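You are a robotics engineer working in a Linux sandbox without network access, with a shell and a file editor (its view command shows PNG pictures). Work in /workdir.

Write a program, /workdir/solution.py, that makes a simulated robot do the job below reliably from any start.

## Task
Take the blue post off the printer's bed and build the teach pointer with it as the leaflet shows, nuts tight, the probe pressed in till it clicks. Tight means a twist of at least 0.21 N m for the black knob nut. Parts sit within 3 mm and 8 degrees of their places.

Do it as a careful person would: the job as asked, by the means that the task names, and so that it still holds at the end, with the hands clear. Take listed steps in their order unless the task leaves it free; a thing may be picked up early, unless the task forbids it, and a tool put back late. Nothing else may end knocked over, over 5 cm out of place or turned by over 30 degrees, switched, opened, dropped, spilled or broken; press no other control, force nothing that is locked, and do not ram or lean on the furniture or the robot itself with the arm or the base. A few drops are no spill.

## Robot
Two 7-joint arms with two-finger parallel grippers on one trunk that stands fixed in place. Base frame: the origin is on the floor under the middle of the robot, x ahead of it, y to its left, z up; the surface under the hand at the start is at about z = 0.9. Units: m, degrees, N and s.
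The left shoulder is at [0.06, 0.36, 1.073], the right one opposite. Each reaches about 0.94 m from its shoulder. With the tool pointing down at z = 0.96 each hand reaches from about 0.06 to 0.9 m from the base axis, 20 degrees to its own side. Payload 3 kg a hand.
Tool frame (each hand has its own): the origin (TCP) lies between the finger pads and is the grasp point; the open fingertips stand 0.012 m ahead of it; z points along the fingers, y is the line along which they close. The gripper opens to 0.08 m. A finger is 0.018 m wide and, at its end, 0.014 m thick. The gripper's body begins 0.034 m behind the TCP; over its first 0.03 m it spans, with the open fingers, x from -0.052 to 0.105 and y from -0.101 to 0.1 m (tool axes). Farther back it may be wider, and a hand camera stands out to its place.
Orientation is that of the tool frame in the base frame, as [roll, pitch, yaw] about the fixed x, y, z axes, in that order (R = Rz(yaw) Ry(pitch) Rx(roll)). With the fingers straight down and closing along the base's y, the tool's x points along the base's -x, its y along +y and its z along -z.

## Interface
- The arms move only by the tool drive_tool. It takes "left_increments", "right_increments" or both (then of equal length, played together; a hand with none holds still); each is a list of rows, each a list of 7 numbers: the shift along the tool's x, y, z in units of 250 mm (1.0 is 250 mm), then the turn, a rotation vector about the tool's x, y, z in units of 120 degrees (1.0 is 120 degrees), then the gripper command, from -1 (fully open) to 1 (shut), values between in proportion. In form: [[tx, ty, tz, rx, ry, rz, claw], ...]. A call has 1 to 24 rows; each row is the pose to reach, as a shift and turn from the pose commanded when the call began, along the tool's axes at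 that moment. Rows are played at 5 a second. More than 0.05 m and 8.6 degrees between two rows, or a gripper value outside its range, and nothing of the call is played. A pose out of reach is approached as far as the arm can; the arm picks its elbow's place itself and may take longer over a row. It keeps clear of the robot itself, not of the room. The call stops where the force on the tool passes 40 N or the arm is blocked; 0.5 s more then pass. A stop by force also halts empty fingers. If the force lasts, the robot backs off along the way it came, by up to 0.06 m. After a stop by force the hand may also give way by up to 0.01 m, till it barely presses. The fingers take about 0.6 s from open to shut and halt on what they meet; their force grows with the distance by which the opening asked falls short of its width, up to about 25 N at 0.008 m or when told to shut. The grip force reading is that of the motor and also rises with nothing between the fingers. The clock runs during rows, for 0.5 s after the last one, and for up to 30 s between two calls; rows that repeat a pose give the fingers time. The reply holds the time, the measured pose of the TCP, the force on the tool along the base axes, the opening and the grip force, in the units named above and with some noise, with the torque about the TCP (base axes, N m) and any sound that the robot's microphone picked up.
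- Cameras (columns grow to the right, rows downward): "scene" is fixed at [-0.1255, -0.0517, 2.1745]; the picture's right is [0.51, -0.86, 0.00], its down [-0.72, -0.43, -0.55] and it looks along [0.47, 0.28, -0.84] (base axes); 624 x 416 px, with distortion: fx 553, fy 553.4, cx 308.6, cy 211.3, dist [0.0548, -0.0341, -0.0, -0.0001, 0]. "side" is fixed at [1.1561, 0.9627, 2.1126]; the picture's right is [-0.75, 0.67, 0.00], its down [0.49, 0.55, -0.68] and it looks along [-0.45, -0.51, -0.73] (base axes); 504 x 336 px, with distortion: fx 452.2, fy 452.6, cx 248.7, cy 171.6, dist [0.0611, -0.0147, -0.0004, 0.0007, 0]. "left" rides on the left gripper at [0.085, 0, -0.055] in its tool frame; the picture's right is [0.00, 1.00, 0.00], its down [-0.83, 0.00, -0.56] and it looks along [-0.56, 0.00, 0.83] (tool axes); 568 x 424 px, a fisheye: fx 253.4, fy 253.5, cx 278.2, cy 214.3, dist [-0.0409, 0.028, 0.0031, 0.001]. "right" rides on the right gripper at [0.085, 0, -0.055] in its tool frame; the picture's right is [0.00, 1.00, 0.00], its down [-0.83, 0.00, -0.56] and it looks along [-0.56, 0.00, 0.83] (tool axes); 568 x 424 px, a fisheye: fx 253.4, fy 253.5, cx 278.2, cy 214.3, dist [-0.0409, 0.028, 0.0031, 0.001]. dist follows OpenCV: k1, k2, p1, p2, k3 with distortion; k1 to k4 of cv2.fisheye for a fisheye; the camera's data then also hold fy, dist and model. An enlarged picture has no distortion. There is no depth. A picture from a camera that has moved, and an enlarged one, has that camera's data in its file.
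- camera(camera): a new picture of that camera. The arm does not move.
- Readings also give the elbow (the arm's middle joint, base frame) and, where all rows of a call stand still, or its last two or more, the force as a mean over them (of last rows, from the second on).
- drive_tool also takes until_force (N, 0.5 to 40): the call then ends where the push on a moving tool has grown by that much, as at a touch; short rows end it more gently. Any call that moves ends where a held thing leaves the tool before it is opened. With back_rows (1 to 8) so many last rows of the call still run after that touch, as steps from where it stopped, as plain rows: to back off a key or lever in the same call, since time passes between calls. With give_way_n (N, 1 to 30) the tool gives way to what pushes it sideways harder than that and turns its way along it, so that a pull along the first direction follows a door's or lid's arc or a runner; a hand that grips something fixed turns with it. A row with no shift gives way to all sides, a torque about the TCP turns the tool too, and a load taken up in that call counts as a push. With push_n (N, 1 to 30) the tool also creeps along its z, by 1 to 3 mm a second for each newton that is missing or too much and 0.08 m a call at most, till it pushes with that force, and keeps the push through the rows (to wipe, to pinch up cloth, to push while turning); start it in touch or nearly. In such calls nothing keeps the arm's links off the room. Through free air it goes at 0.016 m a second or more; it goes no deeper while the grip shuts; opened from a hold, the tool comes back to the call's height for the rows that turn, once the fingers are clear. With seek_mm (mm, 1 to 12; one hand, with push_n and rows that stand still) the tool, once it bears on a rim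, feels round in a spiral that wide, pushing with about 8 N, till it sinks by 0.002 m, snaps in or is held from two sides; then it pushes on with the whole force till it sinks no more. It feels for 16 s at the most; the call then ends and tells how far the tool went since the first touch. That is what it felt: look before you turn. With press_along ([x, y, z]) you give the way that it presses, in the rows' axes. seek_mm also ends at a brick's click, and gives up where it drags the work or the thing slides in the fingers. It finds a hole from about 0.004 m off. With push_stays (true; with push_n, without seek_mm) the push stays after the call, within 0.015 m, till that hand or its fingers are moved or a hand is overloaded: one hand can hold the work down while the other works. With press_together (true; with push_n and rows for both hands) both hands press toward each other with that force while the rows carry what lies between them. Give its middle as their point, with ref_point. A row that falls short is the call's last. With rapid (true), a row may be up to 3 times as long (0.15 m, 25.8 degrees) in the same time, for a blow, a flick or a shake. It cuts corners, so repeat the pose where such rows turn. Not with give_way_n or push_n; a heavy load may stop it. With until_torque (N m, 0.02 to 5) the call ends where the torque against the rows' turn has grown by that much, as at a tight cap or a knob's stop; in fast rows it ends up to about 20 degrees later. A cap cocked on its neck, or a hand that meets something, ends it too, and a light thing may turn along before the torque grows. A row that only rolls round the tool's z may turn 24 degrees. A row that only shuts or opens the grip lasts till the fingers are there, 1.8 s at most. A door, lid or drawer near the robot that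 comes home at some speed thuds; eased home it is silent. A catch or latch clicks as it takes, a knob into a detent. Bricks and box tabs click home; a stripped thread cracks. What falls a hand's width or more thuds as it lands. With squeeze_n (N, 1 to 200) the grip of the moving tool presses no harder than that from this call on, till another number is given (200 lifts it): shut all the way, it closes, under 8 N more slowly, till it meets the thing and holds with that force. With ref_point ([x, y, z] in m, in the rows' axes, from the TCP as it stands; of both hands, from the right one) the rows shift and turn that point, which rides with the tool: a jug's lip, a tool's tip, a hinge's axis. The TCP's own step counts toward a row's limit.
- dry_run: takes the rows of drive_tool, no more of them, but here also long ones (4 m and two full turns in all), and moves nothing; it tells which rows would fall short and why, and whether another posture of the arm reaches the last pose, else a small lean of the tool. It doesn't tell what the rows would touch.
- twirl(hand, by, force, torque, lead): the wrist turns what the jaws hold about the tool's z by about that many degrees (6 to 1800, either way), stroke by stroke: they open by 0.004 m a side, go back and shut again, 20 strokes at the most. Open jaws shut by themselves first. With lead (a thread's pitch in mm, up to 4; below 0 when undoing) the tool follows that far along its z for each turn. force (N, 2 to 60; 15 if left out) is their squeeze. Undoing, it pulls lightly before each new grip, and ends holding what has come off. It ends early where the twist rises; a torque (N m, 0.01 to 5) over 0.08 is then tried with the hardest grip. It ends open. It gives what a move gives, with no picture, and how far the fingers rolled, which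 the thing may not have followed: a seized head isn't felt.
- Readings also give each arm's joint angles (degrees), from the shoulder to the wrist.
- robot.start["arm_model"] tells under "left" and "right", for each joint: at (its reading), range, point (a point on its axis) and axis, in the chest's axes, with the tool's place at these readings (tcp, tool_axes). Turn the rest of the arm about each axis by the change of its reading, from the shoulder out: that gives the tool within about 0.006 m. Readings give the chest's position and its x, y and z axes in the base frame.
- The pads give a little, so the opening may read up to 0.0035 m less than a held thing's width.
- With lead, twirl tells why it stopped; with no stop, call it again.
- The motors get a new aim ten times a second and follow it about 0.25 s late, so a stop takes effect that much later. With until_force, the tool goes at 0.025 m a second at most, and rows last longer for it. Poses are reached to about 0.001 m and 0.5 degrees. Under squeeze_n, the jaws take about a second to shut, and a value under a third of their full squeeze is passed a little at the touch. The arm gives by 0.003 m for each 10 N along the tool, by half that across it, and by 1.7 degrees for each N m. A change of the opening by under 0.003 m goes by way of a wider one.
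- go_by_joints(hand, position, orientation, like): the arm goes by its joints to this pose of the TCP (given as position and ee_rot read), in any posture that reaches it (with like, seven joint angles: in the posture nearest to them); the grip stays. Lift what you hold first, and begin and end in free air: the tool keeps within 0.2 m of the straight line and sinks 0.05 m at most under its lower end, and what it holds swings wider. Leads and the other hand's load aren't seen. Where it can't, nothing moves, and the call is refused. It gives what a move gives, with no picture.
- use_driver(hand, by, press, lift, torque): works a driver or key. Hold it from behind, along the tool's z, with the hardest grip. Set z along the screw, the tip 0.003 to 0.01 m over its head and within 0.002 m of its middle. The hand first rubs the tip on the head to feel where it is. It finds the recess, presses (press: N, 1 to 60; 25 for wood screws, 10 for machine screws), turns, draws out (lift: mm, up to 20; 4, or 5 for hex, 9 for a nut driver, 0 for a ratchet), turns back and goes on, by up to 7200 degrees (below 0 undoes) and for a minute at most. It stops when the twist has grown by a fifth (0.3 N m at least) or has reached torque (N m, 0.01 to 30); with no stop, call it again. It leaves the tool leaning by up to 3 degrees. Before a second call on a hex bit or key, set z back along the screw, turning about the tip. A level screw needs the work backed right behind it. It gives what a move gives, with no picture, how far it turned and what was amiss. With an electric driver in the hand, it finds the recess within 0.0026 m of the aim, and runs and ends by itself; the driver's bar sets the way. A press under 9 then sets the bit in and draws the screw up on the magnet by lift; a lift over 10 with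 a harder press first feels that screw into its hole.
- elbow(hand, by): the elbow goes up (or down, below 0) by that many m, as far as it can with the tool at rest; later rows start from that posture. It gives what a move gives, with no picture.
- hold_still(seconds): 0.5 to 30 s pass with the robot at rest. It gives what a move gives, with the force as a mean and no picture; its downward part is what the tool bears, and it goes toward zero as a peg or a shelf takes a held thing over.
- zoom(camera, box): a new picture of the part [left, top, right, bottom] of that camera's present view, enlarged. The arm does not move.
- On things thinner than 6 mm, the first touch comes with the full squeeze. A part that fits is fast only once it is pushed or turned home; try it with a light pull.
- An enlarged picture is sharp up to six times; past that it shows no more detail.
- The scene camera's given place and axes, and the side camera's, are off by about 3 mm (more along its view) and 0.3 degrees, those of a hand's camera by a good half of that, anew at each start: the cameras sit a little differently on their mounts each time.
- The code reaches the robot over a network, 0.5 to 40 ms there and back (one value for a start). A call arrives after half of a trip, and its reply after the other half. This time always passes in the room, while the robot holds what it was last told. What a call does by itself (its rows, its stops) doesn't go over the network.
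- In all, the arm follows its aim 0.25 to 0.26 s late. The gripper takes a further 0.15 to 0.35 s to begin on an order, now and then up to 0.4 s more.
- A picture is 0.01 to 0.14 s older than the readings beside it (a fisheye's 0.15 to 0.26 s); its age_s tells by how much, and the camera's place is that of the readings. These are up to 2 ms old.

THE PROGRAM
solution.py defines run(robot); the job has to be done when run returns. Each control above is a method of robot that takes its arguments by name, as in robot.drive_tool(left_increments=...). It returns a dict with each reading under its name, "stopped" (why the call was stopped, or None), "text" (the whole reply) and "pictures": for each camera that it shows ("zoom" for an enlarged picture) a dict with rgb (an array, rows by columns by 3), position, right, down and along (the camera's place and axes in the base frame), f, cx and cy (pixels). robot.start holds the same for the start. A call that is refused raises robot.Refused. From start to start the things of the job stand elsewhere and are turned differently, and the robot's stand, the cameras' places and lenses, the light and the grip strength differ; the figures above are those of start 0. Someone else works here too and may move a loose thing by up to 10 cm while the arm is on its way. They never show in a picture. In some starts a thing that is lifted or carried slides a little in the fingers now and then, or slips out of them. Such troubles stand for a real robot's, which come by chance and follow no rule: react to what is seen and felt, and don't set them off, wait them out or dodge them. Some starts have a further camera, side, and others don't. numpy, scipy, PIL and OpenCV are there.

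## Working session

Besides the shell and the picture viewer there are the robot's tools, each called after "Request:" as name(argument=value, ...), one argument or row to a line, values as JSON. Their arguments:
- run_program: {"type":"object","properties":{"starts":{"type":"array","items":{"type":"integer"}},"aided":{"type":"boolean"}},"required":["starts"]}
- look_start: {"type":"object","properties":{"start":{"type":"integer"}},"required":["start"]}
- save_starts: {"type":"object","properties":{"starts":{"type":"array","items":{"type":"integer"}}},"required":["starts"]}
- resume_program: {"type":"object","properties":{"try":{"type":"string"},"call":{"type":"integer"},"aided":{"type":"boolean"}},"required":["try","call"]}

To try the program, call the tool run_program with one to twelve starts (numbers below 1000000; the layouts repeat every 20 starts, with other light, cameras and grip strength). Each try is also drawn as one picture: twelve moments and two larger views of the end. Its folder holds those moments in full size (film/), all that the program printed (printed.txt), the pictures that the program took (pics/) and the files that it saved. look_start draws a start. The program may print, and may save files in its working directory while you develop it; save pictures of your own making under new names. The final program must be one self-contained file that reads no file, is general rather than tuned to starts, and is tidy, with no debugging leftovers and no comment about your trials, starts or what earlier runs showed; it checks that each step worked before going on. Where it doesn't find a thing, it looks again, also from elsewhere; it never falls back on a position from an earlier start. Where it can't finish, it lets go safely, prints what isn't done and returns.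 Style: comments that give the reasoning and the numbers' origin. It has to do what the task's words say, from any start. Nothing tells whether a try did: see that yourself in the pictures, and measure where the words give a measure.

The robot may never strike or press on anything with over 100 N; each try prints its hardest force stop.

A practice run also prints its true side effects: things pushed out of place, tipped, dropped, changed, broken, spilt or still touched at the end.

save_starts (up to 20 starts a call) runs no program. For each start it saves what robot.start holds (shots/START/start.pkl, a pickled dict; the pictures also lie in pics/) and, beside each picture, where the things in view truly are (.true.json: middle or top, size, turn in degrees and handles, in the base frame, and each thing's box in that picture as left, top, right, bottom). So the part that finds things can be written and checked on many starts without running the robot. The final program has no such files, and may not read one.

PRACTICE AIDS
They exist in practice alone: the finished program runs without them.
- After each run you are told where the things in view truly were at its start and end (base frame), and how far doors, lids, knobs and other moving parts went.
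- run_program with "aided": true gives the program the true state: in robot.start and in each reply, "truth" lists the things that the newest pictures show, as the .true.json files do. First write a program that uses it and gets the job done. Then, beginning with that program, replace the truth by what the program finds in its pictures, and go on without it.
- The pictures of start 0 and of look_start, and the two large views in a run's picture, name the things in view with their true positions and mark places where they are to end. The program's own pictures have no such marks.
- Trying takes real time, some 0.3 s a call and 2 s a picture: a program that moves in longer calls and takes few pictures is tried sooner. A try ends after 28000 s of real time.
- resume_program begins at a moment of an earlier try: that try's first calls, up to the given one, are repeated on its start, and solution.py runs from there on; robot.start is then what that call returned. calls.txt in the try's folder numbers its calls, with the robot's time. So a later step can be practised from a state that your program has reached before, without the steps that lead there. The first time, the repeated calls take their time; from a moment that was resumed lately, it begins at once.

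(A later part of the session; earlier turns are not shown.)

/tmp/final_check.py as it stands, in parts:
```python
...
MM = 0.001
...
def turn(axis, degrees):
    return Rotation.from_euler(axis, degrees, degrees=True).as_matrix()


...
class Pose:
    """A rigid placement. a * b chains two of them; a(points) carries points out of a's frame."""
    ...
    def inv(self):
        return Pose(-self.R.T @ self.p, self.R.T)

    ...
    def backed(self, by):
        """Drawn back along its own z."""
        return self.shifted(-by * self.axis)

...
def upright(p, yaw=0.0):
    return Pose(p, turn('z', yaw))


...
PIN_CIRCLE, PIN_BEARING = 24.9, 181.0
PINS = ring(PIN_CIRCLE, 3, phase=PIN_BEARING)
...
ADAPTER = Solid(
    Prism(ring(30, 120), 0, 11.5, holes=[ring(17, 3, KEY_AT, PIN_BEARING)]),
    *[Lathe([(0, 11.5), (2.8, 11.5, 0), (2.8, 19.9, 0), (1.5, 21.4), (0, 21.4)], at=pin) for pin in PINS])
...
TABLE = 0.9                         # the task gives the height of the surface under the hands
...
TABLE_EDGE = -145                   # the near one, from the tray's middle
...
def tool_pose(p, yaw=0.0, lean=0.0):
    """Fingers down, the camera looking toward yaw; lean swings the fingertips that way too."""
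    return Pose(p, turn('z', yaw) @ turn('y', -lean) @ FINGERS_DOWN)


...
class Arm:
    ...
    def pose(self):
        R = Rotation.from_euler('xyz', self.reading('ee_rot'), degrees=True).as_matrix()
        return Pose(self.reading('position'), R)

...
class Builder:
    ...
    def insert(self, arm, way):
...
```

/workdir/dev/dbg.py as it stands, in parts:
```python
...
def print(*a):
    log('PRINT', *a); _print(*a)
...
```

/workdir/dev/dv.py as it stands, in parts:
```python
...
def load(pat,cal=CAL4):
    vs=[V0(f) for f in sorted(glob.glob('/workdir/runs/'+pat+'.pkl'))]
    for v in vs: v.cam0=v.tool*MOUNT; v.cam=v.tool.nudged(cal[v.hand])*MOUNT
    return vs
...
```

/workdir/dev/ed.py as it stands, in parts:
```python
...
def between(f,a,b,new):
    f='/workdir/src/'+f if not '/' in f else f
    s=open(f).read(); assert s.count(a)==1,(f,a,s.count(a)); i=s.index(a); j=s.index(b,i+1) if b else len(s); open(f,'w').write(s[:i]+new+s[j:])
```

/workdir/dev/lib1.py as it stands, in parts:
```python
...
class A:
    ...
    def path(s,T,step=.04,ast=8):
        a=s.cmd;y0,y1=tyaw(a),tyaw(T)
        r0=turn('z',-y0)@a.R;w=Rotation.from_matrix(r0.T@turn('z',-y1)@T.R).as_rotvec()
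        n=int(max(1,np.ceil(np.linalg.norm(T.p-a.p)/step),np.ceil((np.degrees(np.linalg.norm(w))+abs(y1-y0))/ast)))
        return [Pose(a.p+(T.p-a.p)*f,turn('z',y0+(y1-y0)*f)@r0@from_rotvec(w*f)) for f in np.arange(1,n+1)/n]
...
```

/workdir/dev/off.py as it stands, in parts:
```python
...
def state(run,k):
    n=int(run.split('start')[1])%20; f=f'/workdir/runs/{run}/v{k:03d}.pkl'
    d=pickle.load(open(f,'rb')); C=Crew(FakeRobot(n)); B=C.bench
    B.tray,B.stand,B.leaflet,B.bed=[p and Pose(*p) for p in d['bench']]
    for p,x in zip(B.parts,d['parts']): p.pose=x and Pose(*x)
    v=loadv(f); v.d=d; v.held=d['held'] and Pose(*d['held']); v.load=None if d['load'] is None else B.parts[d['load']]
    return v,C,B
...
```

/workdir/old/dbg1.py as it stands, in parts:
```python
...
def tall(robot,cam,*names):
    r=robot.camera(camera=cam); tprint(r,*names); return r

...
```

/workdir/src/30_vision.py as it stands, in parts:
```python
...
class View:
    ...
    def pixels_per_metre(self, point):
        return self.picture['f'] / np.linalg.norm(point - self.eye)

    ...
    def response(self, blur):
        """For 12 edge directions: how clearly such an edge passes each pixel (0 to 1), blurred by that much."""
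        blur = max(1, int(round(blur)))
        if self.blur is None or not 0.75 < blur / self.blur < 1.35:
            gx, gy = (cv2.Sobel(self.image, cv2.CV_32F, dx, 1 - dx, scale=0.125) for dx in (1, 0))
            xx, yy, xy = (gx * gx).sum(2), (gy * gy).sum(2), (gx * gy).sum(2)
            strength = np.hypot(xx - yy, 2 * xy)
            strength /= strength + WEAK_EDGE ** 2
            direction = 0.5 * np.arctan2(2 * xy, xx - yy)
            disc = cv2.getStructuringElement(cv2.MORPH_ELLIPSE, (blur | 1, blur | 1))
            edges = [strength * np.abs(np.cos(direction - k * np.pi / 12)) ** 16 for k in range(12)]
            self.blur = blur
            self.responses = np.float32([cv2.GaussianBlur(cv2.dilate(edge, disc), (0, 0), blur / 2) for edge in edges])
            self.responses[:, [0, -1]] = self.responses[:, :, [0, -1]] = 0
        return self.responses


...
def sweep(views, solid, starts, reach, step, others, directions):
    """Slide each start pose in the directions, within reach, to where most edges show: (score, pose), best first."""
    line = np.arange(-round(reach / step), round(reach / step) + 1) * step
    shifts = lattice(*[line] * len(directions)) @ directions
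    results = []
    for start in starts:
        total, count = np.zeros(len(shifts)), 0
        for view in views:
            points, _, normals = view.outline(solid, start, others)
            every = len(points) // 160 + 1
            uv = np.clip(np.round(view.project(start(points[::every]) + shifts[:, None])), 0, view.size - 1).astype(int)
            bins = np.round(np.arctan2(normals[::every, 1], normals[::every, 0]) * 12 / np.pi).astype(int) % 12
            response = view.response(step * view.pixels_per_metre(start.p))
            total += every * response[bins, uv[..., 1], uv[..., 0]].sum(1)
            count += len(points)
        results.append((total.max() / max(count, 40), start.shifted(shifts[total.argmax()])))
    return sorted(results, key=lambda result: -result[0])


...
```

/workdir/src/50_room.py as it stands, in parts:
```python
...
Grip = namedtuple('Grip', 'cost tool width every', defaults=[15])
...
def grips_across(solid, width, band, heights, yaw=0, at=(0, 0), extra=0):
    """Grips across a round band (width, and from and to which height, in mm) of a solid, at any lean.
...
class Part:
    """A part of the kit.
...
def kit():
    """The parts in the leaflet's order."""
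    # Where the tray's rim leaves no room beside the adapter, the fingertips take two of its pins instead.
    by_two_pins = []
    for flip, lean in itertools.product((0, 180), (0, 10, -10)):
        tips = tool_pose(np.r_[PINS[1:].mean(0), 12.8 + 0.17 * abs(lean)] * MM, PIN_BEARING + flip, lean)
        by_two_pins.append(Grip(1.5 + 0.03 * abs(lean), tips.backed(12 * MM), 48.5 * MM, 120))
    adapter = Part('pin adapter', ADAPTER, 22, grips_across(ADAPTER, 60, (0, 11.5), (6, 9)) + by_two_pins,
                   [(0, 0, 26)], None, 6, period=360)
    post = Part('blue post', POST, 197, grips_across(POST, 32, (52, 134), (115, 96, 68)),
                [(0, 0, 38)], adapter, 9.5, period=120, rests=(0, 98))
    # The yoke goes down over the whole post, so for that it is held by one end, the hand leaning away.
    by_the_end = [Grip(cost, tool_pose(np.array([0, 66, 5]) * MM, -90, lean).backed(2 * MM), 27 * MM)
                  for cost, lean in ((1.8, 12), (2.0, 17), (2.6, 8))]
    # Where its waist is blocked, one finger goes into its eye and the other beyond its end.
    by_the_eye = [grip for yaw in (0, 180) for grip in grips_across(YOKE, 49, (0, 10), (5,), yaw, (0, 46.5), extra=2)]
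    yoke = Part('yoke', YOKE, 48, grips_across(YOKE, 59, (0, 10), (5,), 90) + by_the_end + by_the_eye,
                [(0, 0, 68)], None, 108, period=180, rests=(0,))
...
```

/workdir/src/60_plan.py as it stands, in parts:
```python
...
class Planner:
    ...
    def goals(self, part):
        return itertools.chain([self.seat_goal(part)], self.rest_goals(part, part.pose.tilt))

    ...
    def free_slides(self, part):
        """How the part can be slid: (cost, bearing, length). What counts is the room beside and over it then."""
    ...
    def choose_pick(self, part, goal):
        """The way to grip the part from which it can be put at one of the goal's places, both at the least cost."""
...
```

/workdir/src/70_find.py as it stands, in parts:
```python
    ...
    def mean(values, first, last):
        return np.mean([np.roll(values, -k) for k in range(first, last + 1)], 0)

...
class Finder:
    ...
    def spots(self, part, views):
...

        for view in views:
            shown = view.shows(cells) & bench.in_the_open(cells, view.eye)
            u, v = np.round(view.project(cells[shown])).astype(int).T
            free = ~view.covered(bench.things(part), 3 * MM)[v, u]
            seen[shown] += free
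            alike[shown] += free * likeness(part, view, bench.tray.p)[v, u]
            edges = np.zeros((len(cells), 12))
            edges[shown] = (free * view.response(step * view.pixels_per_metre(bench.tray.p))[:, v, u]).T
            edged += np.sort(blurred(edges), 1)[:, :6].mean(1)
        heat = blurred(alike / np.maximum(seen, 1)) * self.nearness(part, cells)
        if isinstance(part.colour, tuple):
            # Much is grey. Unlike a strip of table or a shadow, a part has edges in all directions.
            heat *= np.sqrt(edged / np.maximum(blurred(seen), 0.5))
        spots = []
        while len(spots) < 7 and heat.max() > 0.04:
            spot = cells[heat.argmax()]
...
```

View /workdir/runs/051_start154/film.png

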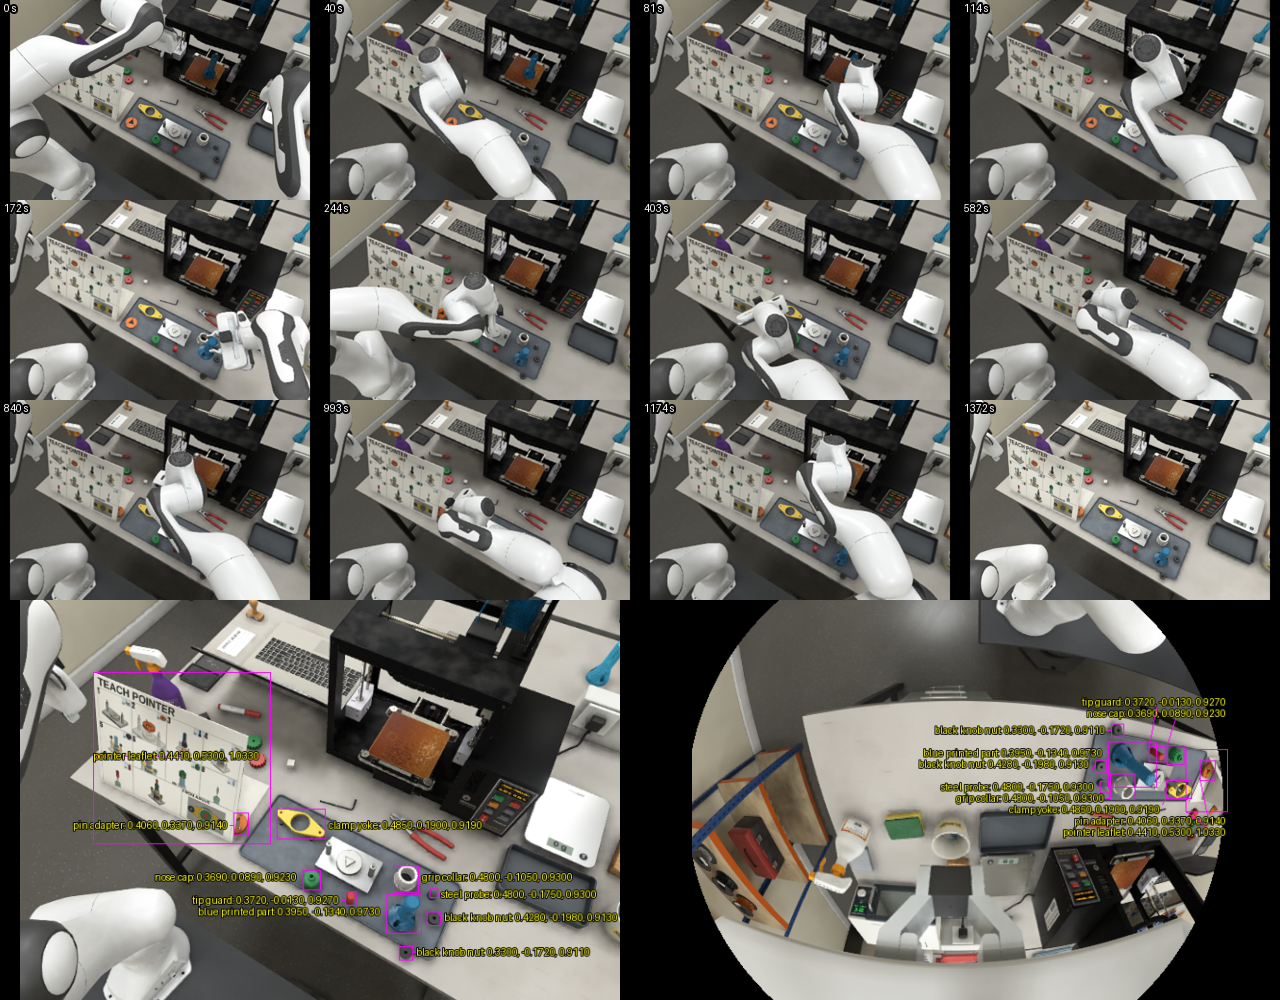

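```bash
cd /workdir && cat src/60_plan.py; sed -n 110,341p src/50_room.py
```

```text
# ---------------------------------------------------------------- choosing grips and places

Goal = namedtuple('Goal', 'is_seat places')         # places: (cost, the part's pose, how far above it to begin)

HOVER = 9 * MM                      # a held part waits this far over what it is to go on to
MOST_LEAN = 95                      # degrees from straight down
STROKES = (100, 70, 45)             # degrees that a nut is turned by at a time, as the post leaves room
PUSHING_LEANS = (0, 20, -20, 35, 47, 58)    # degrees; beyond these the hand's camera or cable box meets the floor
SLIDES = np.array([25, 45, 80]) * MM    # how far a part is pushed that lies where it cannot be gripped


def lean_cost(tool):
    """Fingers pointing down and closing level are best."""
    lean, roll = np.degrees(np.arccos(np.clip(tool.R[2, [2, 1]], -1, 1))) - [180, 90]
    return (lean / 50) ** 2 + (roll / 20) ** 2 if abs(lean) < MOST_LEAN and abs(roll) < 40 else np.inf


def turned_about(centre, degrees, pose):
    """The pose turned about the vertical through centre."""
    return upright(centre, degrees) * pose.shifted(-centre)


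def leaving(tool, width):
    """The stops at which the fingers let go and draw back."""
    return [(tool, width + FINGER_PLAY), (tool.backed(APPROACH), width + FINGER_PLAY)]


def cheapest(ways):
    return min(filter(None, ways), key=lambda way: way.cost, default=None)


def best_over(grips, ends, search, enough=40):
    """The cheapest Way that search(grip, bound) finds.

    Grips are tried from the least leaning on, as judged at ends (lists of the part's poses), and only a few
    more once one works.
    """
    leans = [sum(min(lean_cost(pose * grip.tool) for pose in poses) for poses in ends) for grip in grips]
    best, bound = None, np.inf
    for lean, grip in sorted(zip(leans, grips), key=lambda item: item[0] + item[1].cost):
        if lean + grip.cost >= bound or not enough:
            break
        way = search(grip, bound - grip.cost)
        if way:
            best, bound = way, grip.cost + way.cost - 0.1
        enough -= best is not None
    return best


class Planner:
    def __init__(self, bench, arms):
        self.bench, self.arms = bench, arms

    def seat_goal(self, part):
        # The post's top would meet the hand's body before the collar is down, so that may slide the last bit alone.
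        shorts = np.array([0, 13, 19, 25] if part.solid is COLLAR else [0]) * MM
        return Goal(True, [(30 * short, seat.raised(short), part.entry + HOVER - short)
                           for seat in self.bench.seats(part) for short in shorts])

    def ground_plan(self, part):
        """All that takes up room on the tray, seen from above."""
        things = [(solid, pose) for solid, pose in self.bench.things(part) if solid is not TRAY]
        return cKDTree(np.vstack([pose(solid.skin)[:, :2] for solid, pose in things]))

    def rest_goal(self, part, tilt):
        """The freest spots on the tray for the part to rest at that tilt; away from here and from parts due sooner."""
        bench = self.bench
        radius = np.hypot(*part.resting(np.zeros(3), 0, tilt)(part.solid.skin).T[:2]).max()
        inside = np.array(TRAY_INSIDE) * MM
        flat = lattice(*[spaced(-half, half, 10 * MM) for half in inside])
        spots = bench.tray(at_height(flat, TRAY_FLOOR * MM))
        to_things = self.ground_plan(part).query(spots[:, :2])[0] - radius
        to_rim = (inside - np.abs(flat)).min(1) - radius
        sooner = [other.pose.p for other in bench.parts[:bench.parts.index(part) + 1] if other.pose] + [bench.stand.p]
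        costs = (np.where((to_things > 8 * MM) & (to_rim > 4 * MM), 0, np.inf)
                 + 2 * np.maximum(1 - to_things / 0.05, 0) ** 2 + np.maximum(1 - to_rim / 0.025, 0) ** 2
                 + 3 * np.maximum(1 - cKDTree(sooner).query(spots)[0] / 0.17, 0))
        # A part that lies is put down pointing another way, since this way it was of no use.
        lying = part.pose and abs(part.pose.tilt - tilt) < 15
        headings = [yaw for yaw in range(0, 360, 30) if not lying or abs(wrap(yaw - heading(part.pose.axis))) > 50]
        places = []
        while np.isfinite(costs.min()) and len(places) < (48 if tilt % 180 else 7):
            cost, spot = costs.min(), spots[costs.argmin()]
            places += [(cost, part.resting(spot, yaw, tilt), 25 * MM) for yaw in (headings if tilt % 180 else [0])]
            costs[np.linalg.norm(spots - spot, axis=1) < 35 * MM] = np.inf
        return Goal(False, places)

    def perch_goal(self, yoke):
        """Places where the yoke leans on the tray's rim, with an end sticking out for the fingers to get round."""
        ground, places = self.ground_plan(yoke), []
        fingers = lattice([-47, -40, 40, 47], [-9, 0, 9], [0]) * MM
        footprint = np.vstack([yoke.solid.sparse_skin, fingers])
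        spaces = [Space(self.bench, arm, yoke) for arm in self.arms]
        sides = zip((0, 90, 180, 270), [TRAY_INSIDE, TRAY_INSIDE[::-1]] * 2)
        for (yaw, (along, out)), over in itertools.product(sides, (46, 33)):
            slope = np.degrees(np.arcsin((TRAY_RIM - TRAY_FLOOR) / (over + yoke.solid.box[1, 1] / MM)))
            on_rim = Pose(R=turn('x', slope)) * Pose((0, -over * MM, 0))
            for x in spaced(51 - along, along - 51, 12):
                pose = self.bench.tray * upright((0, 0, 0), yaw) * Pose(np.array([x, out, TRAY_RIM]) * MM) * on_rim
                room = ground.query(pose(footprint)[:, :2])[0].min()
                if room < 3 * MM or (yoke.pose and np.linalg.norm(pose.p - yoke.pose.p) < 30 * MM):
                    continue
                # The grip by the end, which this is all for, has to be possible there; at two leans, for a margin.
                ways = [[self.pick_way(space, [pose], grip) for space in spaces] for grip in yoke.seat_grips[:2]]
                if all(map(any, ways)):
                    places.append((8 * MM / room + cheapest(ways[0]).cost, pose, 25 * MM))
        return Goal(False, sorted(places, key=lambda place: place[0])[:16])

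    def rest_goals(self, part, tilt):
        """Where to put a part that can't go to its seat as it is: each a step nearer that than the next."""
        if part.solid is YOKE:
            yield self.perch_goal(part)
        if part.solid is not YOKE or tilt > 30:
            yield self.rest_goal(part, 0)
        if tilt > 30:
            # Let go at 25 degrees, a low part rights itself.
            yield from (self.rest_goal(part, rest) for rest in (25, *part.rests[1:]) if rest < 180)
        if tilt > 130:
            # Close to the floor the hand swings through 75 degrees in all. From 110 a low part topples on to its side.
            yield from (self.rest_goal(part, rest) for rest in (110, 180))

    def goals(self, part):
        return itertools.chain([self.seat_goal(part)], self.rest_goals(part, part.pose.tilt))

    def in_the_way(self, part):
        """The loose parts, nearest first, without which there would be a grip for this one."""
        loose = [other for other in self.bench.parts if other.pose and other not in (part, *self.bench.built)]
        for other in sorted(loose, key=lambda other: np.linalg.norm(other.pose.p - part.pose.p)):
            pose, other.pose = other.pose, None
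            possible = any(self.choose_pick(part, goal) for goal in self.goals(part))
            other.pose = pose
            if possible:
                yield other

    def free_slides(self, part):
        """How the part can be slid: (cost, bearing, length). What counts is the room beside and over it then."""
        bench, middle, ground = self.bench, part.pose(part.solid.middle), self.ground_plan(part)
        own, others = part.pose(part.solid.sparse_skin), bench.skin(part)
        near = others[np.linalg.norm(others - middle, axis=1) < part.solid.radius + SLIDES[-1]]
        tall = cKDTree(others[others[:, 2] > TABLE + 60 * MM, :2])
        for bearing, length in itertools.product(range(0, 360, 15), SLIDES):
            shift = length * turn('z', bearing)[:, 0]
            # Raised a little, so that what it lies on does not count as in its way.
            poses = [part.pose.shifted(k * shift).raised(2 * MM) for k in spaced(0, 1, 4 * MM / length)]
            met = [part.solid.contains(pose.inv()(near)).sum() for pose in poses]
            if max(met) <= met[0] and bench.tray.inv()(middle + shift)[0] > (TABLE_EDGE + 20) * MM:
                beside = min(ground.query((own + shift)[:, :2])[0].min(), 40 * MM)
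                over = min(tall.query((middle + shift)[:2])[0], 120 * MM)
                off_tray = 1 - bench.on_tray(own + shift).mean()
                yield 60 * MM / (beside + 10 * MM) + (120 * MM - over) / (20 * MM) + 2 * off_tray, bearing, length

    def push_way(self, part):
        """The easiest way to slide the part to more room, with shut fingers behind it or in the yoke's eye."""
        own, middle, options = part.pose(part.solid.skin), part.pose(part.solid.middle), []
        # The tips go just over what the part lies on, or just over the tray's rim.
        low, high = bounds(own[:, 2])
        heights = [z for z in (low + 3 * MM, TABLE + (TRAY_RIM + 2) * MM) if low < z < high - 2 * MM]
        for cost, bearing, length in self.free_slides(part):
            ahead, aside, _ = turn('z', bearing).T
            behind = ((own - middle) @ ahead)[np.abs((own - middle) @ aside) < 15 * MM].min() - 20 * MM
            offsets = [behind, 0] if part.solid is YOKE else [behind]
            for offset, z, yaw, lean in itertools.product(offsets, heights, range(0, 360, 90), PUSHING_LEANS):
                tips = np.r_[(middle + offset * ahead)[:2], z + 10 * MM * abs(np.sin(np.radians(lean)))]
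                start = tool_pose(tips, bearing + yaw, lean).backed(12 * MM)
                end = start.shifted((length + 8 * MM) * ahead)
                stops = [(pose, 0) for pose in (start.backed(APPROACH), start, end, end.backed(APPROACH))]
                options.append((cost + lean_cost(start), stops))
        space = Space(self.bench, self.arms[0])
        options = [(cost, stops) for cost, stops in options if np.isfinite(space.crowding(stops[1::-1], ROOM_TO_GRIP))]
        return cheapest(Space(self.bench, arm, part).easiest(options) for arm in self.arms)

    def lift(self, part):
        """How far the part has to go straight up to be free of what it stands in or on."""
        own = part.pose(part.solid.skin)
        middle = part.pose(part.solid.middle)[:2]
        radius = np.linalg.norm(own[:, :2] - middle, axis=1).max()
        rest = np.vstack([pose(solid.skin) for solid, pose in self.bench.things(part)])
        top = rest[np.linalg.norm(rest[:, :2] - middle, axis=1) < radius, 2].max(initial=0)
        return max(top - own[:, 2].min() + HOVER, 14 * MM)

    def pick_way(self, space, poses, grip, lift=14 * MM, bound=np.inf):
        tools, width = [pose * grip.tool for pose in poses], grip.width
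        options = [(lean_cost(tool), leaving(tool, width)[::-1] + [(tool, width), (tool.raised(lift), width)])
                   for tool in tools]
        return space.easiest(options, bound=bound)

    def place_way(self, space, part, goal, held, width, spins=(0,), bound=np.inf):
        """The easiest way to put the part, held like that, at one of the goal's places."""
        options, grip = [], held.inv()
        for cost, place, rise in goal.places:
            for tool in [pose * grip for pose in part.alike(place, spins)]:
                total, stops = cost + lean_cost(tool), [(tool.raised(rise), width), (tool, width)]
                if total >= bound:
                    continue
                if goal.is_seat and part.solid is NUT:
                    ends = [turned_about(place.p, -stroke, tool) for stroke in STROKES[:2]]
                    options += [(total + rank, stops + [(end, width)] + leaving(end, width))
                                for rank, end in enumerate(ends)]
                else:
                    options.append((total, stops + leaving(tool, width)))
        return space.easiest(options, bound=bound)

    def choose_pick(self, part, goal):
        """The way to grip the part from which it can be put at one of the goal's places, both at the least cost."""
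        spaces, lift = [Space(self.bench, arm, part) for arm in self.arms], self.lift(part)
        ends = [part.alike(pose, part.spins) for pose in [part.pose] + [place for _, place, _ in goal.places[:1]]]

        def search(grip, bound):
            found, spins = None, [spin for spin in part.spins if spin % grip.every == 0]
            # On the seat the part's turn about its axis counts, so pick and place have to agree in it.
            pairs = [([spin], [spin]) for spin in spins] if goal.is_seat else [(spins, part.spins)]
            for (here, there), space in itertools.product(pairs, spaces):
                pick = self.pick_way(space, part.alike(part.pose, here), grip, lift, bound)
                place = pick and self.place_way(space, part, goal, grip.tool.inv(), grip.width, there,
                                                bound - pick.cost)
                if place:
                    found = pick._replace(cost=pick.cost + place.cost)
                    bound = found.cost - 0.1
            return found

        return best_over(part.seat_grips if goal.is_seat else part.grips, ends, search) if goal.places else None

    def stroke_way(self, nut, seat):
        """The easiest way to turn a nut that is on its stud, all the way down."""
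        spaces, poses = [Space(self.bench, arm, nut) for arm in self.arms], nut.alike(seat)

        def search(grip, bound):
            options = []
            for tool, (rank, stroke) in itertools.product([pose * grip.tool for pose in poses], enumerate(STROKES)):
                stops = leaving(tool, grip.width)[::-1] + leaving(turned_about(seat.p, -stroke, tool), grip.width)
                options.append((lean_cost(tool) + rank, stops))
            return cheapest(space.easiest(options, bound=bound) for space in spaces)

        # The twist that the fingers can give hangs on the grip, so that counts threefold.
        return best_over([grip._replace(cost=3 * grip.cost) for grip in nut.seat_grips], [poses], search)

# ---------------------------------------------------------------- the bench, and room to move over it

class Bench:
    """What is known of where things are. A part that is held, or lost, has no pose."""

    def __init__(self, arms):
        self.tray = self.stand = self.leaflet = self.bed = None
        self.arms, self.parts, self.built = arms, kit(), []
        # The arms' own columns, which get wider at the shoulder, stand close to the table's edge.
        self.columns = np.vstack([arm.chain.points[0] + at_height(ring(0.09 if z < -0.07 else 0.13, 60), z)
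                                  for arm in arms for z in spaced(-0.18, 0.08, 12 * MM)])

    @property
    def due(self):
        """The next part to be built in."""
        return next((part for part in self.parts if part not in self.built), None)

    def move_stand(self, pose):
        """All that sits on the stand goes along, a nut that is not yet tight too."""
        for part in [part for part in self.parts if part in self.built or self.seat_of(part)]:
            part.pose = pose * self.stand.inv() * part.pose
        self.stand = pose

    def things(self, *without):
        """The tray and what is on and round it, as (solid, pose)."""
        return [(TRAY, self.tray), (TRAY_FITTINGS, self.tray), (STAND, self.stand),
                *[(part.solid, part.pose) for part in self.parts if part.pose and part not in without]]

    def skin(self, *without):
        """All to keep off. While the part that is due is lost, it may well be on its seat."""
        things, due = self.things(*without), self.due
        if due and not due.pose and due not in (*without, *[arm.load for arm in self.arms]):
            things += [(due.solid, seat) for seat in self.seats(due)]
        return np.vstack([self.columns, self.leaflet(LEAFLET_SKIN), self.bed(PRINTER_SKIN),
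                          *[pose(solid.skin) for solid, pose in things]])

    def seats(self, part):
        """Where the part belongs. The two nuts are alike, so each may take the stud that the other has left free."""
        others = [other.pose.p for other in self.parts
                  if other.solid is part.solid and other is not part and other.pose]
        seats = [self.stand * Pose(seat) for seat in part.seats]
        return [seat for seat in seats if all(np.linalg.norm(seat.p - other) > 15 * MM for other in others)]

    def seat_of(self, part):
        """The seat that the part is on, if any. The task allows 3 mm and 8 degrees.

        A nut may still be high up. And beside its stud it would be 11 mm off, so at half that it is on it, and the
        stand has moved.
        """
        play, rise = (3 * MM, part.entry) if part.solid is NUT else (0, 0)
        for seat in self.seats(part) if part.pose else ():
            off = seat.inv() * part.pose
            aside, higher = max(np.hypot(*off.p[:2]) - play, 0), off.p[2] - np.clip(off.p[2], 0, rise)
            turned = abs(wrap(off.yaw, part.period)) if part.period > 15 else 0
            if np.hypot(aside, higher) < 2.6 * MM and max(off.tilt, turned) < 6:
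                return seat
        return None

    def in_the_open(self, points, eye):
        """Which points are seen against the table, and not in or behind the printer or the leaflet's pictures."""
        blocks = [(self.bed, block) for block in PRINTER_BLOCKS] + [(self.leaflet, bounds(LEAFLET_SKIN))]
        behind = eye + (points - eye) * (eye[2] - TABLE) / (eye[2] - points[:, 2:])
        return (~np.any([np.less(*crossing(block, pose.inv()(points), pose.inv()(eye))) for pose, block in blocks], 0)
                & (self.tray.inv()(behind)[:, 0] > (TABLE_EDGE + 4) * MM))

    def can_rest(self, part, pose):
        """Whether the part could stay like that: over the table, sunk into nothing, lying on or against something."""
        points, others = pose(part.solid.skin), self.things(part)
        if ((points[:, 2] - self.floor(points)).min() < -5.5 * MM
                or self.tray.inv()(pose(part.solid.middle))[0] < TABLE_EDGE * MM
                or any(solid.contains(place.inv()(points)).mean() > 0.15 for solid, place in others)):
            return False
        props = np.vstack([self.bed(PRINTER_SKIN), *[place(solid.skin) for solid, place in others]])
        return bool((points[:, 2] < self.clutter(points)).any()
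                    or np.isfinite(cKDTree(points).query(props, distance_upper_bound=6 * MM)[0]).any())

    def on_tray(self, points):
        return (np.abs(self.tray.inv()(points)[..., :2]) < np.array(TRAY_INSIDE) * MM).all(-1)

    def floor(self, points):
        """The height of the tray's floor or the table under the points."""
        return TABLE + TRAY_FLOOR * MM * self.on_tray(points)

    def clutter(self, points):
        """The height up to which there may be things unknown: flat tools round the tray, cups farther to the side."""
        aside = np.abs(self.tray.inv()(points)[..., 1]) > 0.47
        return TABLE + np.where(self.on_tray(points), TRAY_FLOOR + 3, np.where(aside, 120, 24)) * MM


Way = namedtuple('Way', 'cost arm stops posture')   # stops: (tool pose, opening), joined by straight lines

# The least gaps, to things and to the floor: at a grip, for a look, and in a swing (over any small part).
ROOM_TO_GRIP = np.array([1.5, 0.8]) * MM
ROOM_TO_LOOK = np.array([20, 50]) * MM
ROOM_TO_SWING = np.array([15, 58]) * MM
EXIT_STEP = 12 * MM


def corners_of(path):
    """The path's ends, and the points at which it turns."""
    return path[:1] + [b for a, b, c in zip(path, path[1:], path[2:]) if not np.allclose(b - a, c - b)] + path[1:][-1:]


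class Space:
    """What one arm has to keep off, as a cloud of points."""

    CORNERS = lattice([0, 1], [0, 1], [0, 1]), np.arange(3)

    def __init__(self, bench, arm, *without):
        self.bench, self.arm = bench, arm
        points = bench.skin(*without)
        self.tree = cKDTree(points, balanced_tree=False)
        self.points = np.ascontiguousarray(points[points[:, 2].argsort()].T, np.float32)

    def gaps(self, tool, opening, load=None):
        """From the hand, and the points of its load, to the nearest thing and down to the floor."""
        R, p, gaps = tool.R.astype(np.float32), tool.p.astype(np.float32)[:, None], []
        if load is not None:
            load = tool(load)
            gaps.append([self.tree.query(load, distance_upper_bound=FAR)[0].min(),
                         (load[:, 2] - self.bench.floor(load)).min()])
        for boxes, floor, doubt in ((finger_boxes(opening), self.bench.floor, 0), (BULK, self.bench.clutter, 3 * MM)):
            corners = tool(boxes[:, self.CORNERS[0], self.CORNERS[1]].reshape(-1, 3))
            first, last = self.points[2].searchsorted(np.float32(bounds(corners[:, 2]) + [-FAR, FAR]))
            gaps.append([box_gap(R.T @ (self.points[:, first:last] - p), boxes) - doubt,
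                         (corners[:, 2] - floor(corners)).min()])
        return np.min(gaps, 0)

    def strain(self, postures, reached):
        """The cost of postures; endless for those that miss their pose or put the forearm into something."""
        middles = self.arm.chain.link_middles(postures)
        to_things = self.tree.query(middles, distance_upper_bound=0.12)[0]
        gaps = np.minimum(to_things, middles[..., 2] - self.bench.clutter(middles)).min(1) - LINK_RADIUS
        costs = self.arm.chain.strain(postures) + 10 * MM / np.maximum(gaps, MM)
        return np.where(reached & (gaps > 5 * MM), costs, np.inf)

    def crowding(self, stops, least):
        """A cost for how narrow the way through the stops is; endless where it has less room than least."""
        between = [(pose, opening) for (a, _), (b, opening) in zip(stops, stops[1:])
                   for pose in line(a, b, 15 * MM, 8)[:-1]]
        narrowest = np.full(2, FAR)
        for pose, opening in stops + between:
            gaps = self.gaps(pose, opening)
            if (gaps < least).any():
                return np.inf
            narrowest = np.minimum(narrowest, gaps)
        return float((1 / narrowest - 1 / FAR) @ [4 * MM, 0.6 * MM])

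    def easiest(self, options, least=ROOM_TO_GRIP, bound=np.inf):
        """Of the options (cost, stops), the Way that costs least with strain and crowding, if one is under bound."""
        arm, best = self.arm, None
        options = [(cost + arm.bad_luck(stops[0][0]), stops) for cost, stops in options if cost < bound]
        # The cheap tests come first: the room at the second stop, the narrowest, then the posture at the first.
        options = [(cost, self.crowding(stops[:2][-1:], least), stops) for cost, stops in options]
        options = [option for option in options if option[0] + option[1] < bound]
        if not options:
            return None
        postures, reached = arm.chain.postures([stops[0][0] for _, _, stops in options])
        strains = self.strain(postures, reached) + 0.05 * np.abs(postures - arm.joints).max(1)
        strains = strains.reshape(len(options), -1)
        postures = postures.reshape(len(options), -1, 7)[range(len(options)), strains.argmin(1)]
        ranked = sorted(zip(options, strains.min(1), postures), key=lambda item: item[0][0] + item[0][1] + item[1])
        for (cost, crowding, stops), strain, posture in ranked:
            if cost + crowding + strain >= bound:
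                break
            cost += self.crowding(stops, least)
            if cost + strain < bound:
                cost += max(strain, self.strain(*arm.chain.solve(posture, [tool for tool, _ in stops])).max())
                if cost < bound:
                    bound, best = cost, Way(cost, arm, stops, posture)
        return best

    def way_out(self, tool, posture, load):
        """To where the arm can be drawn in, by steps along the base's axes, mostly up: (poses, posture at the end)."""
        steps, prices = np.array([(0, 0, 1), (-1, 0, 0), (0, 1, 0), (0, -1, 0), (1, 0, 0)]), (-0.5, 0.3, 1, 1, 1.3)
        # Where the way begins in a narrow place, it only must not get narrower.
        least = np.minimum(self.gaps(tool, self.arm.opening, load) - MM, 5 * MM)
        queue, seen = [(0, (0, 0, 0), [], posture)], {(0, 0, 0)}
        while queue and len(seen) < 2000:
            cost, cell, before, posture = heapq.heappop(queue)
            path = [*before, np.array(cell) * EXIT_STEP]
            if self.can_swing(posture, self.arm.chain.drawn_in(posture, 1), load):
                return [tool.shifted(shift) for shift in corners_of(path)], posture
            tools = [tool.shifted(path[-1] + step * EXIT_STEP) for step in steps]
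            postures, reached = self.arm.chain.solve(posture, tools, 3)
            neighbours = zip(map(tuple, cell + steps), prices, tools, postures, self.strain(postures, reached))
            for cell, price, pose, posture, strain in neighbours:
                if cell not in seen and cell[2] * EXIT_STEP < 0.3:
                    seen.add(cell)
                    gaps = self.gaps(pose, self.arm.opening, load)
                    if (gaps >= least).all() and np.isfinite(strain):
                        heapq.heappush(queue, (cost + price + 6 * MM / max(gaps[0], MM), cell, path, posture))
        raise Trouble(f'the {self.arm.side} hand is hemmed in at {np.round(tool.p, 3)}')

    def exits(self, tool, posture, load):
        """Ways out that go on up, or back toward the robot, by different lengths; the shortest first."""
        poses, posture = self.way_out(tool, posture, load)
        exits = [(0, poses, posture)]
        for direction in unit([(0, 0, 1), (-1, 0, 1), (-1, 0, 0)]):
            tools = [poses[-1].shifted(length * direction) for length in np.arange(1, 17) * 15 * MM]
            postures, reached = self.arm.chain.solve(posture, tools)
            for k, strain in enumerate(self.strain(postures, reached)):
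                if np.isinf(strain) or (self.gaps(tools[k], self.arm.opening, load) < ROOM_TO_SWING / [2, 1]).any():
                    break
                exits += [(k, [*poses, tools[k]], postures[k])] * (k % 4 == 3)
        return [way[1:] for way in sorted(exits, key=lambda way: way[0])]

    def can_swing(self, first, last, load):
        """Whether the way by the joints between two postures is clear."""
        postures = np.linspace(first, last, int(np.abs(last - first).max() / np.radians(2)) + 2)
        _, _, p, R = self.arm.chain.forward(postures)
        likeliest_first = sorted(range(len(p)), key=lambda i: (i > 3, -(i & -i)))
        gaps = (self.gaps(Pose(p[i], R[i]), self.arm.opening, load) for i in likeliest_first)
        return all((gap >= ROOM_TO_SWING).all() for gap in gaps) and np.isfinite(self.strain(postures, True)).all()

    def route(self, way):
        """To the way's first stop: the poses out of here, the postures to swing through, and the poses in there.

        Where no direct swing is clear, the arm is drawn in for it, more and more.
        """
        arm = self.arm
        load = arm.held(arm.load.solid.sparse_skin) if arm.load else None
        sides = self.exits(arm.aim, arm.joints, load), self.exits(way.stops[0][0], way.posture, load)
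        for share in (0, 0.35, 0.7, 1):
            ends = [((poses, posture, arm.chain.drawn_in(posture, share)) for poses, posture in exits)
                    for exits in sides]
            ends = [itertools.islice((end for end in side if self.can_swing(*end[1:], load)), 8) for side in ends]
            for (out, _, first), (back_in, posture, last) in itertools.product(*ends):
                if self.can_swing(first, last, load):
                    return out, [first, last, posture], back_in[::-1]
        raise Trouble(f'the {arm.side} arm has no clear way to {np.round(way.stops[0][0].p, 3)}')
```

```bash
cd /workdir && grep -h -B0 "home\|tightened" runs/051_start145/log.txt | cut -c1-330; for s in 148 146 150; do echo $s; grep -h -B2 "tightened" runs/051_start$s/log.txt | grep home | cut -c1-260; done; grep -h "eased\|lowered yoke" runs/051_*/log.txt | cut -c1-100; sed -n 1,40p src/50_room.py
```

```text
[2114 c340 v53 t762] home [] [-2.8 -3.7  1.8] 23.500
[2133 c344 v53 t772] home [] [0.6 0.4 0.5] 23.100
[2164 c358 v53 t788] home [ 0.18  0.2   0.14  0.07 -0.04  0.09  0.22  0.17  0.29  0.31] [-0.8 -3.6  1.6] 22.300
[2170 c360 v53 t793] PRINT A nut is tightened to 0.26 N m.
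--
[2817 c529 v64 t1188] home [0.12 0.14 0.02 0.1  0.19 0.17] [ 2.3 -1.2  0.9] 20.600
[2971 c566 v64 t1226] home [0.18 0.12 0.12 0.12 0.04 0.19 0.27 0.22 0.19 0.19 0.13 0.08 0.07 0.04 0.22 0.21 0.21 0.16 0.12 0.13 0.13 0.1  0.01 0.14 0.26 0.19 0.24 0.17 0.12 0.09 0.09 0.03 0.18] [-3.4 -1.4  0.5] 22.000
[3105 c603 v64 t1265] home [ 0.25  0.18  0.06  0.12  0.08  0.05  0.11  0.18  0.29  0.2   0.2   0.12  0.12  0.14 -0.02  0.13  0.24  0.2   0.21  0.16  0.18  0.07  0.06  0.04  0.2   0.35  0.18  0.14  0.19  0.17  0.13  0.1   0.04] [ 3.1 -0.1  0.4] 22.800
[3109 c605 v64 t1269] PRINT A nut is tightened to 0.24 N m.
148
[2191 c355 v48 t777] home [0.24 0.25 0.23 0.24 0.19 0.11 0.12 0.08 0.14 0.29 0.19 0.26 0.2  0.19 0.11 0.11 0.02 0.16 0.26 0.25 0.19 0.19 0.13 0.2  0.1 ] [-3.8  0.2 -1.3] 22.400
[2274 c387 v48 t812] home [0.19 0.23 0.17 0.05 0.1  0.07 0.1  0.2  0.33 0.19 0.13 0.2  0.13 0.11 0.07 0.07 0.24 0.18 0.12 0.14 0.17 0.15 0.06 0.1  0.17 0.25 0.24 0.27] [-0.7 -0.5  0.8] 21.400
[2925 c539 v58 t1168] home [] [-0.1  0.4  0.5] 21.000
[3053 c571 v58 t1201] home [ 0.21  0.17  0.16  0.12  0.03  0.08  0.21  0.21  0.26  0.2   0.1   0.14  0.17  0.11  0.07  0.12  0.23  0.21  0.24  0.16  0.18  0.13  0.11  0.05 -0.04  0.3   0.28  0.17] [-1.7 -0.1  0.1] 21.800
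146
[2076 c319 v42 t726] home [0.19 0.26 0.23 0.23 0.3 ] [-2.  -3.6  0.7] 24.000
[2585 c470 v50 t1072] home [0.19 0.14 0.19 0.23 0.27 0.29] [-3.8 -4.4  5.6] 24.000
150
[2038 c331 v45 t718] home [0.37 0.4 ] [ 1.5  0.2 -1.1] 24.400
[2530 c485 v53 t1058] home [0.22 0.2  0.32 0.32] [1.1 1.3 0. ] 25.600
[1632 c203 v48 t426] lowered yoke -0.013 [0.5 0.3 0.4]
[1491 c166 v37 t329] lowered yoke 17.728 [-1.2  0.   0.6]
[1497 c167 v37 t333] eased 17.740 [-0.8  0.5  2.6] None
[1511 c172 v38 t339] lowered yoke 16.165 [-0.2 -0.3  0.7]
[1517 c173 v38 t342] eased 4.065 [-0.4 -0.4 -0.2] None
[1584 c195 v42 t422] lowered yoke -0.430 [ 0.6 -0.2 -1.2]
[1523 c176 v36 t377] lowered yoke 0.251 [0.3 0.3 0.1]
[1617 c194 v41 t429] lowered yoke 15.064 [ 0.   0.1 -0.9]
[1623 c195 v41 t432] eased 0.981 [-0.1  0.  -0.4] None
[1544 c202 v39 t415] lowered yoke 0.103 [ 0.  -0.8  0.8]
[1627 c191 v47 t408] lowered yoke 16.622 [-0.5 -0.6 -0.6]
[1632 c192 v47 t412] eased 16.640 [0.3 0.2 2.5] None
[1648 c197 v48 t419] lowered yoke 1.275 [-0.6  0.  -0.4]
[1685 c218 v43 t462] lowered yoke -0.373 [ 0.4 -0.9  0. ]


# ---------------------------------------------------------------- the parts, and ways to hold them

# tool: the tool's pose in the part's frame. The same grip can be had every so many degrees round the part.
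Grip = namedtuple('Grip', 'cost tool width every', defaults=[15])

PAD = np.array([(-9, -40, -6), (9, 40, 12)]) * MM   # what lies between the pads
FINGER_PLAY = 7 * MM                # the fingers come and go this much wider than the part
APPROACH = 45 * MM                  # from this far back the camera sees the part past the fingers
SEATED = 2.3 * MM                   # a load that stops no higher than this over its seat is on it
FAR = 25 * MM                       # more room than this is no better
LEANS = [0, *[side * lean for lean in (10, 20, 33, 45, 57, 68, 79, 90, 123, 135, 147, 160) for side in (1, -1)], 180]


def box_gap(points, boxes):
    """From the boxes to the nearest of the points (3 x n), counted along their axes, up to FAR."""
    low, high = boxes.astype(points.dtype).transpose(1, 0, 2)[..., None]
    points = points.compress(((points > low.min(0) - FAR) & (points < high.max(0) + FAR)).all(0), axis=1)
    return float(np.maximum(low - points, points - high).max(1).min(initial=FAR))


def grips_across(solid, width, band, heights, yaw=0, at=(0, 0), extra=0):
    """Grips across a round band (width, and from and to which height, in mm) of a solid, at any lean.

    The pads touch the band along a line. The longer it is, the better the part is kept from tipping.
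    """
    touched = lattice([at[0]], [at[1]], np.arange(*band, 0.5) + 0.25) * MM
    hand = np.concatenate([finger_boxes(width * MM + FINGER_PLAY), BULK])
    offsets = [(0, back) for back in (2.5, 5, 7.5, 10.8, 13)] + [(aside, back) for aside in (5, -5) for back in (4, 8)]
    grips = []
    for (rank, height), (aside, back), lean in itertools.product(enumerate(heights), offsets, LEANS):
        tool = tool_pose(np.r_[at, height] * MM, yaw, lean) * Pose(np.array([aside, 0, -back]) * MM)
        on_pad = tool.inv()(touched)
        length = 0.5 * ((on_pad > PAD[0]) & (on_pad < PAD[1])).all(1).sum()
        if length >= 6 and box_gap(tool.inv()(solid.skin).T, hand) > 3 * MM:
            grips.append(Grip(extra + 6 / length + 0.04 * back + 0.1 * abs(aside) + 0.15 * rank, tool, width * MM))
    return grips
```

```bash
cd /workdir && export OMP_NUM_THREADS=1 && python - <<'EOF'
import sys; sys.path.insert(0,'dev'); from ed import *
f='src/30_vision.py'
sub(f, "how clearly such an edge passes each pixel (0 to 1), blurred by that much.", "how clearly such an edge passes each pixel (0 to 255), blurred by that much.")
between(f, "            edges = [strength * np.abs(np.cos(direction", "            self.responses[:, [0, -1]]", '''            edges = (np.uint8(255 * strength * np.abs(np.cos(direction - k * np.pi / 12)) ** 16 + 0.5)
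                     for k in range(12))
            self.blur = blur
            self.responses = np.array([cv2.GaussianBlur(cv2.dilate(edge, disc), (0, 0), blur / 2) for edge in edges])
''')
sub(f, "response[bins, uv[..., 1], uv[..., 0]].sum(1)", "response[bins, uv[..., 1], uv[..., 0]].sum(1) / 255")
sub('src/70_find.py', "view.pixels_per_metre(bench.tray.p))[:, v, u]).T", "view.pixels_per_metre(bench.tray.p))[:, v, u]).T / 255")
f='src/50_room.py'
between(f, "    # Where the tray's rim leaves no room beside the adapter", "    post = Part(", '''    def by_pins(pins, width, yaw, lean, cost):
        tips = tool_pose(np.r_[pins.mean(0), 12.8 + 9.7 * abs(np.sin(np.radians(lean)))] * MM, yaw, lean)
        return Grip(cost + 0.03 * abs(lean), tips.backed(12 * MM), width * MM, 120)

    # Where the tray's rim leaves no room beside the adapter, the fingertips take two of its pins instead.
    # One pin is enough to get it out of a corner.
    by_two_pins = [by_pins(PINS[1:], 48.5, PIN_BEARING + flip, lean, 1.5) for flip in (0, 180) for lean in (0, 10, -10)]
    adapter = Part('pin adapter', ADAPTER, 22, grips_across(ADAPTER, 60, (0, 11.5), (6, 9)) + by_two_pins,
                   [(0, 0, 26)], None, 6, period=360)
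    adapter.grips = adapter.grips + [by_pins(PINS[:1], 5.6, yaw, lean, 4)
                                     for yaw in range(0, 360, 20) for lean in (0, 20, -20, 35, 50)]
''')
f='src/60_plan.py'
sub(f, "        tall = cKDTree(others[others[:, 2] > TABLE + 60 * MM, :2])\n", "        tall = cKDTree(others[others[:, 2] > TABLE + 60 * MM, :2])\n        least_over = min(tall.query(middle[:2])[0] + 5 * MM, 45 * MM)     # never on toward or under what is tall\n")
between(f, "            if max(met) <= met[0] and bench.tray", "                off_tray = ", '''            over = min(tall.query((middle + shift)[:2])[0], 120 * MM)
            on_table = bench.tray.inv()(middle + shift)[0] > (TABLE_EDGE + 20) * MM
            if max(met) <= met[0] and over > least_over and on_table:
                beside = min(ground.query((own + shift)[:, :2])[0].min(), 40 * MM)
''')
EOF
python /tmp/mem.py
cat > /tmp/t154.py <<'EOF'
import sys; sys.path.insert(0,'/workdir/dev')
from off import *
for k in (44, 46, 66):
    v,C,B=state('051_start154',k); P=Planner(B,C.arms); a=B.parts[0]
    a.pose={44:upright((0.405,0.311,0.9077),-177.7)*Pose(R=turn('x',0)),46:upright((0.4054,0.324,0.9026),-178.7),66:upright((0.4053,0.337,0.903),179.3)}[k]
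    if k==44:
        d=pickle.load(open('/workdir/runs/051_start154/v044.pkl','rb')); 
        a.pose=Pose(a.pose.p, turn('x',-9.2)@a.pose.R)
    print(k, 'leaflet', B.leaflet.p, 'adapter', a.pose.p, a.pose.tilt)
    for g in P.goals(a):
        t=time.time(); w=P.choose_pick(a,g)
        print('  goal',g.is_seat, w and (w.arm.side, w.cost, w.stops[2][0].p, w.stops[2][0].R[:,2], w.stops[2][1]), round(time.time()-t,1))
        if w: break
    print('  slides', len(list(P.free_slides(a))))
EOF
python /tmp/t154.py; grep -n "stroke\|home" runs/051_start148/log.txt | sed -n 20,32p | cut -c1-150
```

```text
start (10, 10)
imports (91, 91)
state (110, 110)
views (177, 177) [(568, 568, 3), (568, 568, 3)]
('stock', 'yoke', 0.8390736342042755) [385.2 240.  913.7] (233, 232)
('stock', 'pin adapter', np.float64(0.7778894472361809)) [299.6 293.3 904. ] (231, 232)
('stock', 'cap', np.float64(0.7581227436823105)) [306.8 198.8 904. ] (229, 233)
('stock', 'guard', np.float64(0.8607594936708861)) [408.4 -91.9 904. ] (232, 233)
('stock', 'collar', np.float64(0.4962934687284468)) [ 378.8 -213.1  900. ] (232, 233)
('stock', 'probe', np.float64(0.44856686889786995)) [ 380.6 -125.   904. ] (229, 233)
('stock', 'knob nut', np.float64(0.30308567950351606)) [273.2  82.  904. ] (233, 233)
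('stock', 'knob nut', np.float64(0.24218275475283735)) [219.9 -42.9 906.5] (233, 233)
done (233, 233) 45.27019715309143
44 leaflet [0.45 0.32 0.9 ] adapter [0.41 0.31 0.91] 9.200000000000005
  goal True None 4.6
  goal False None 5.3
  slides 1
46 leaflet [0.45 0.32 0.9 ] adapter [0.41 0.32 0.9 ] 0.0
  goal True None 4.8
  goal False None 5.1
  slides 0
66 leaflet [0.45 0.32 0.9 ] adapter [0.41 0.34 0.9 ] 0.0
  goal True None 4.7
  goal False None 4.9
  slides 0
92:[2052 c310 v48 t704] stroke False None [0.01, 0.0, -0.02] [-1.8 -0.1  0.8] 27.300 4.500
93:[2073 c314 v48 t715] stroke False None [0.03, 0.04, -0.03] [ 0.1 -1.9  0.9] 27.700 4.100
94:[2091 c318 v48 t724] stroke False None [-0.02, 0.0, -0.05] [1.  0.6 0.3] 27.200 3.300
95:[2109 c322 v48 t735] stroke False None [-0.04, 0.03, 0.0] [-0.9 -2.  -0.5] 27.700 4.900
96:[2125 c326 v48 t745] stroke False None [0.01, 0.0, -0.04] [ 0.7 -0.5 -0.1] 27.400 1.700
97:[2191 c355 v48 t777] home [0.24 0.25 0.23 0.24 0.19 0.11 0.12 0.08 0.14 0.29 0.19 0.26 0.2  0.19 0.11 0.11 0.02 0.16 0.26 0.25 0.19 0.19 0.13 0.2  
98:[2274 c387 v48 t812] home [0.19 0.23 0.17 0.05 0.1  0.07 0.1  0.2  0.33 0.19 0.13 0.2  0.13 0.11 0.07 0.07 0.24 0.18 0.12 0.14 0.17 0.15 0.06 0.1  
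119:[2429 c443 v57 t931] strokes l c1.7 (3 62 98) yaw-64 lean33 q[27, -6, -1, 138, 45, 29, -75]
121:[2450 c451 v58 t950] stroke False None [0.06, 0.06, 0.05] [-3.4  1.5  1.9] 27.400 3.100
123:[2462 c455 v58 t959] stroke False None [0.01, 0.05, 0.0] [-2.5 -0.6  3.4] 27.700 4.400
124:[2476 c459 v58 t969] stroke False None [0.02, 0.0, 0.01] [-0.1  3.2 -1.2] 27.000 3.300
125:[2490 c463 v58 t979] stroke False None [0.0, -0.01, -0.01] [ 0.  -0.8  1.1] 27.800 5.500
126:[2503 c467 v58 t989] stroke False None [0.04, 0.0, -0.01] [-0.6 -0.2  0.3] 27.900 4.000
```

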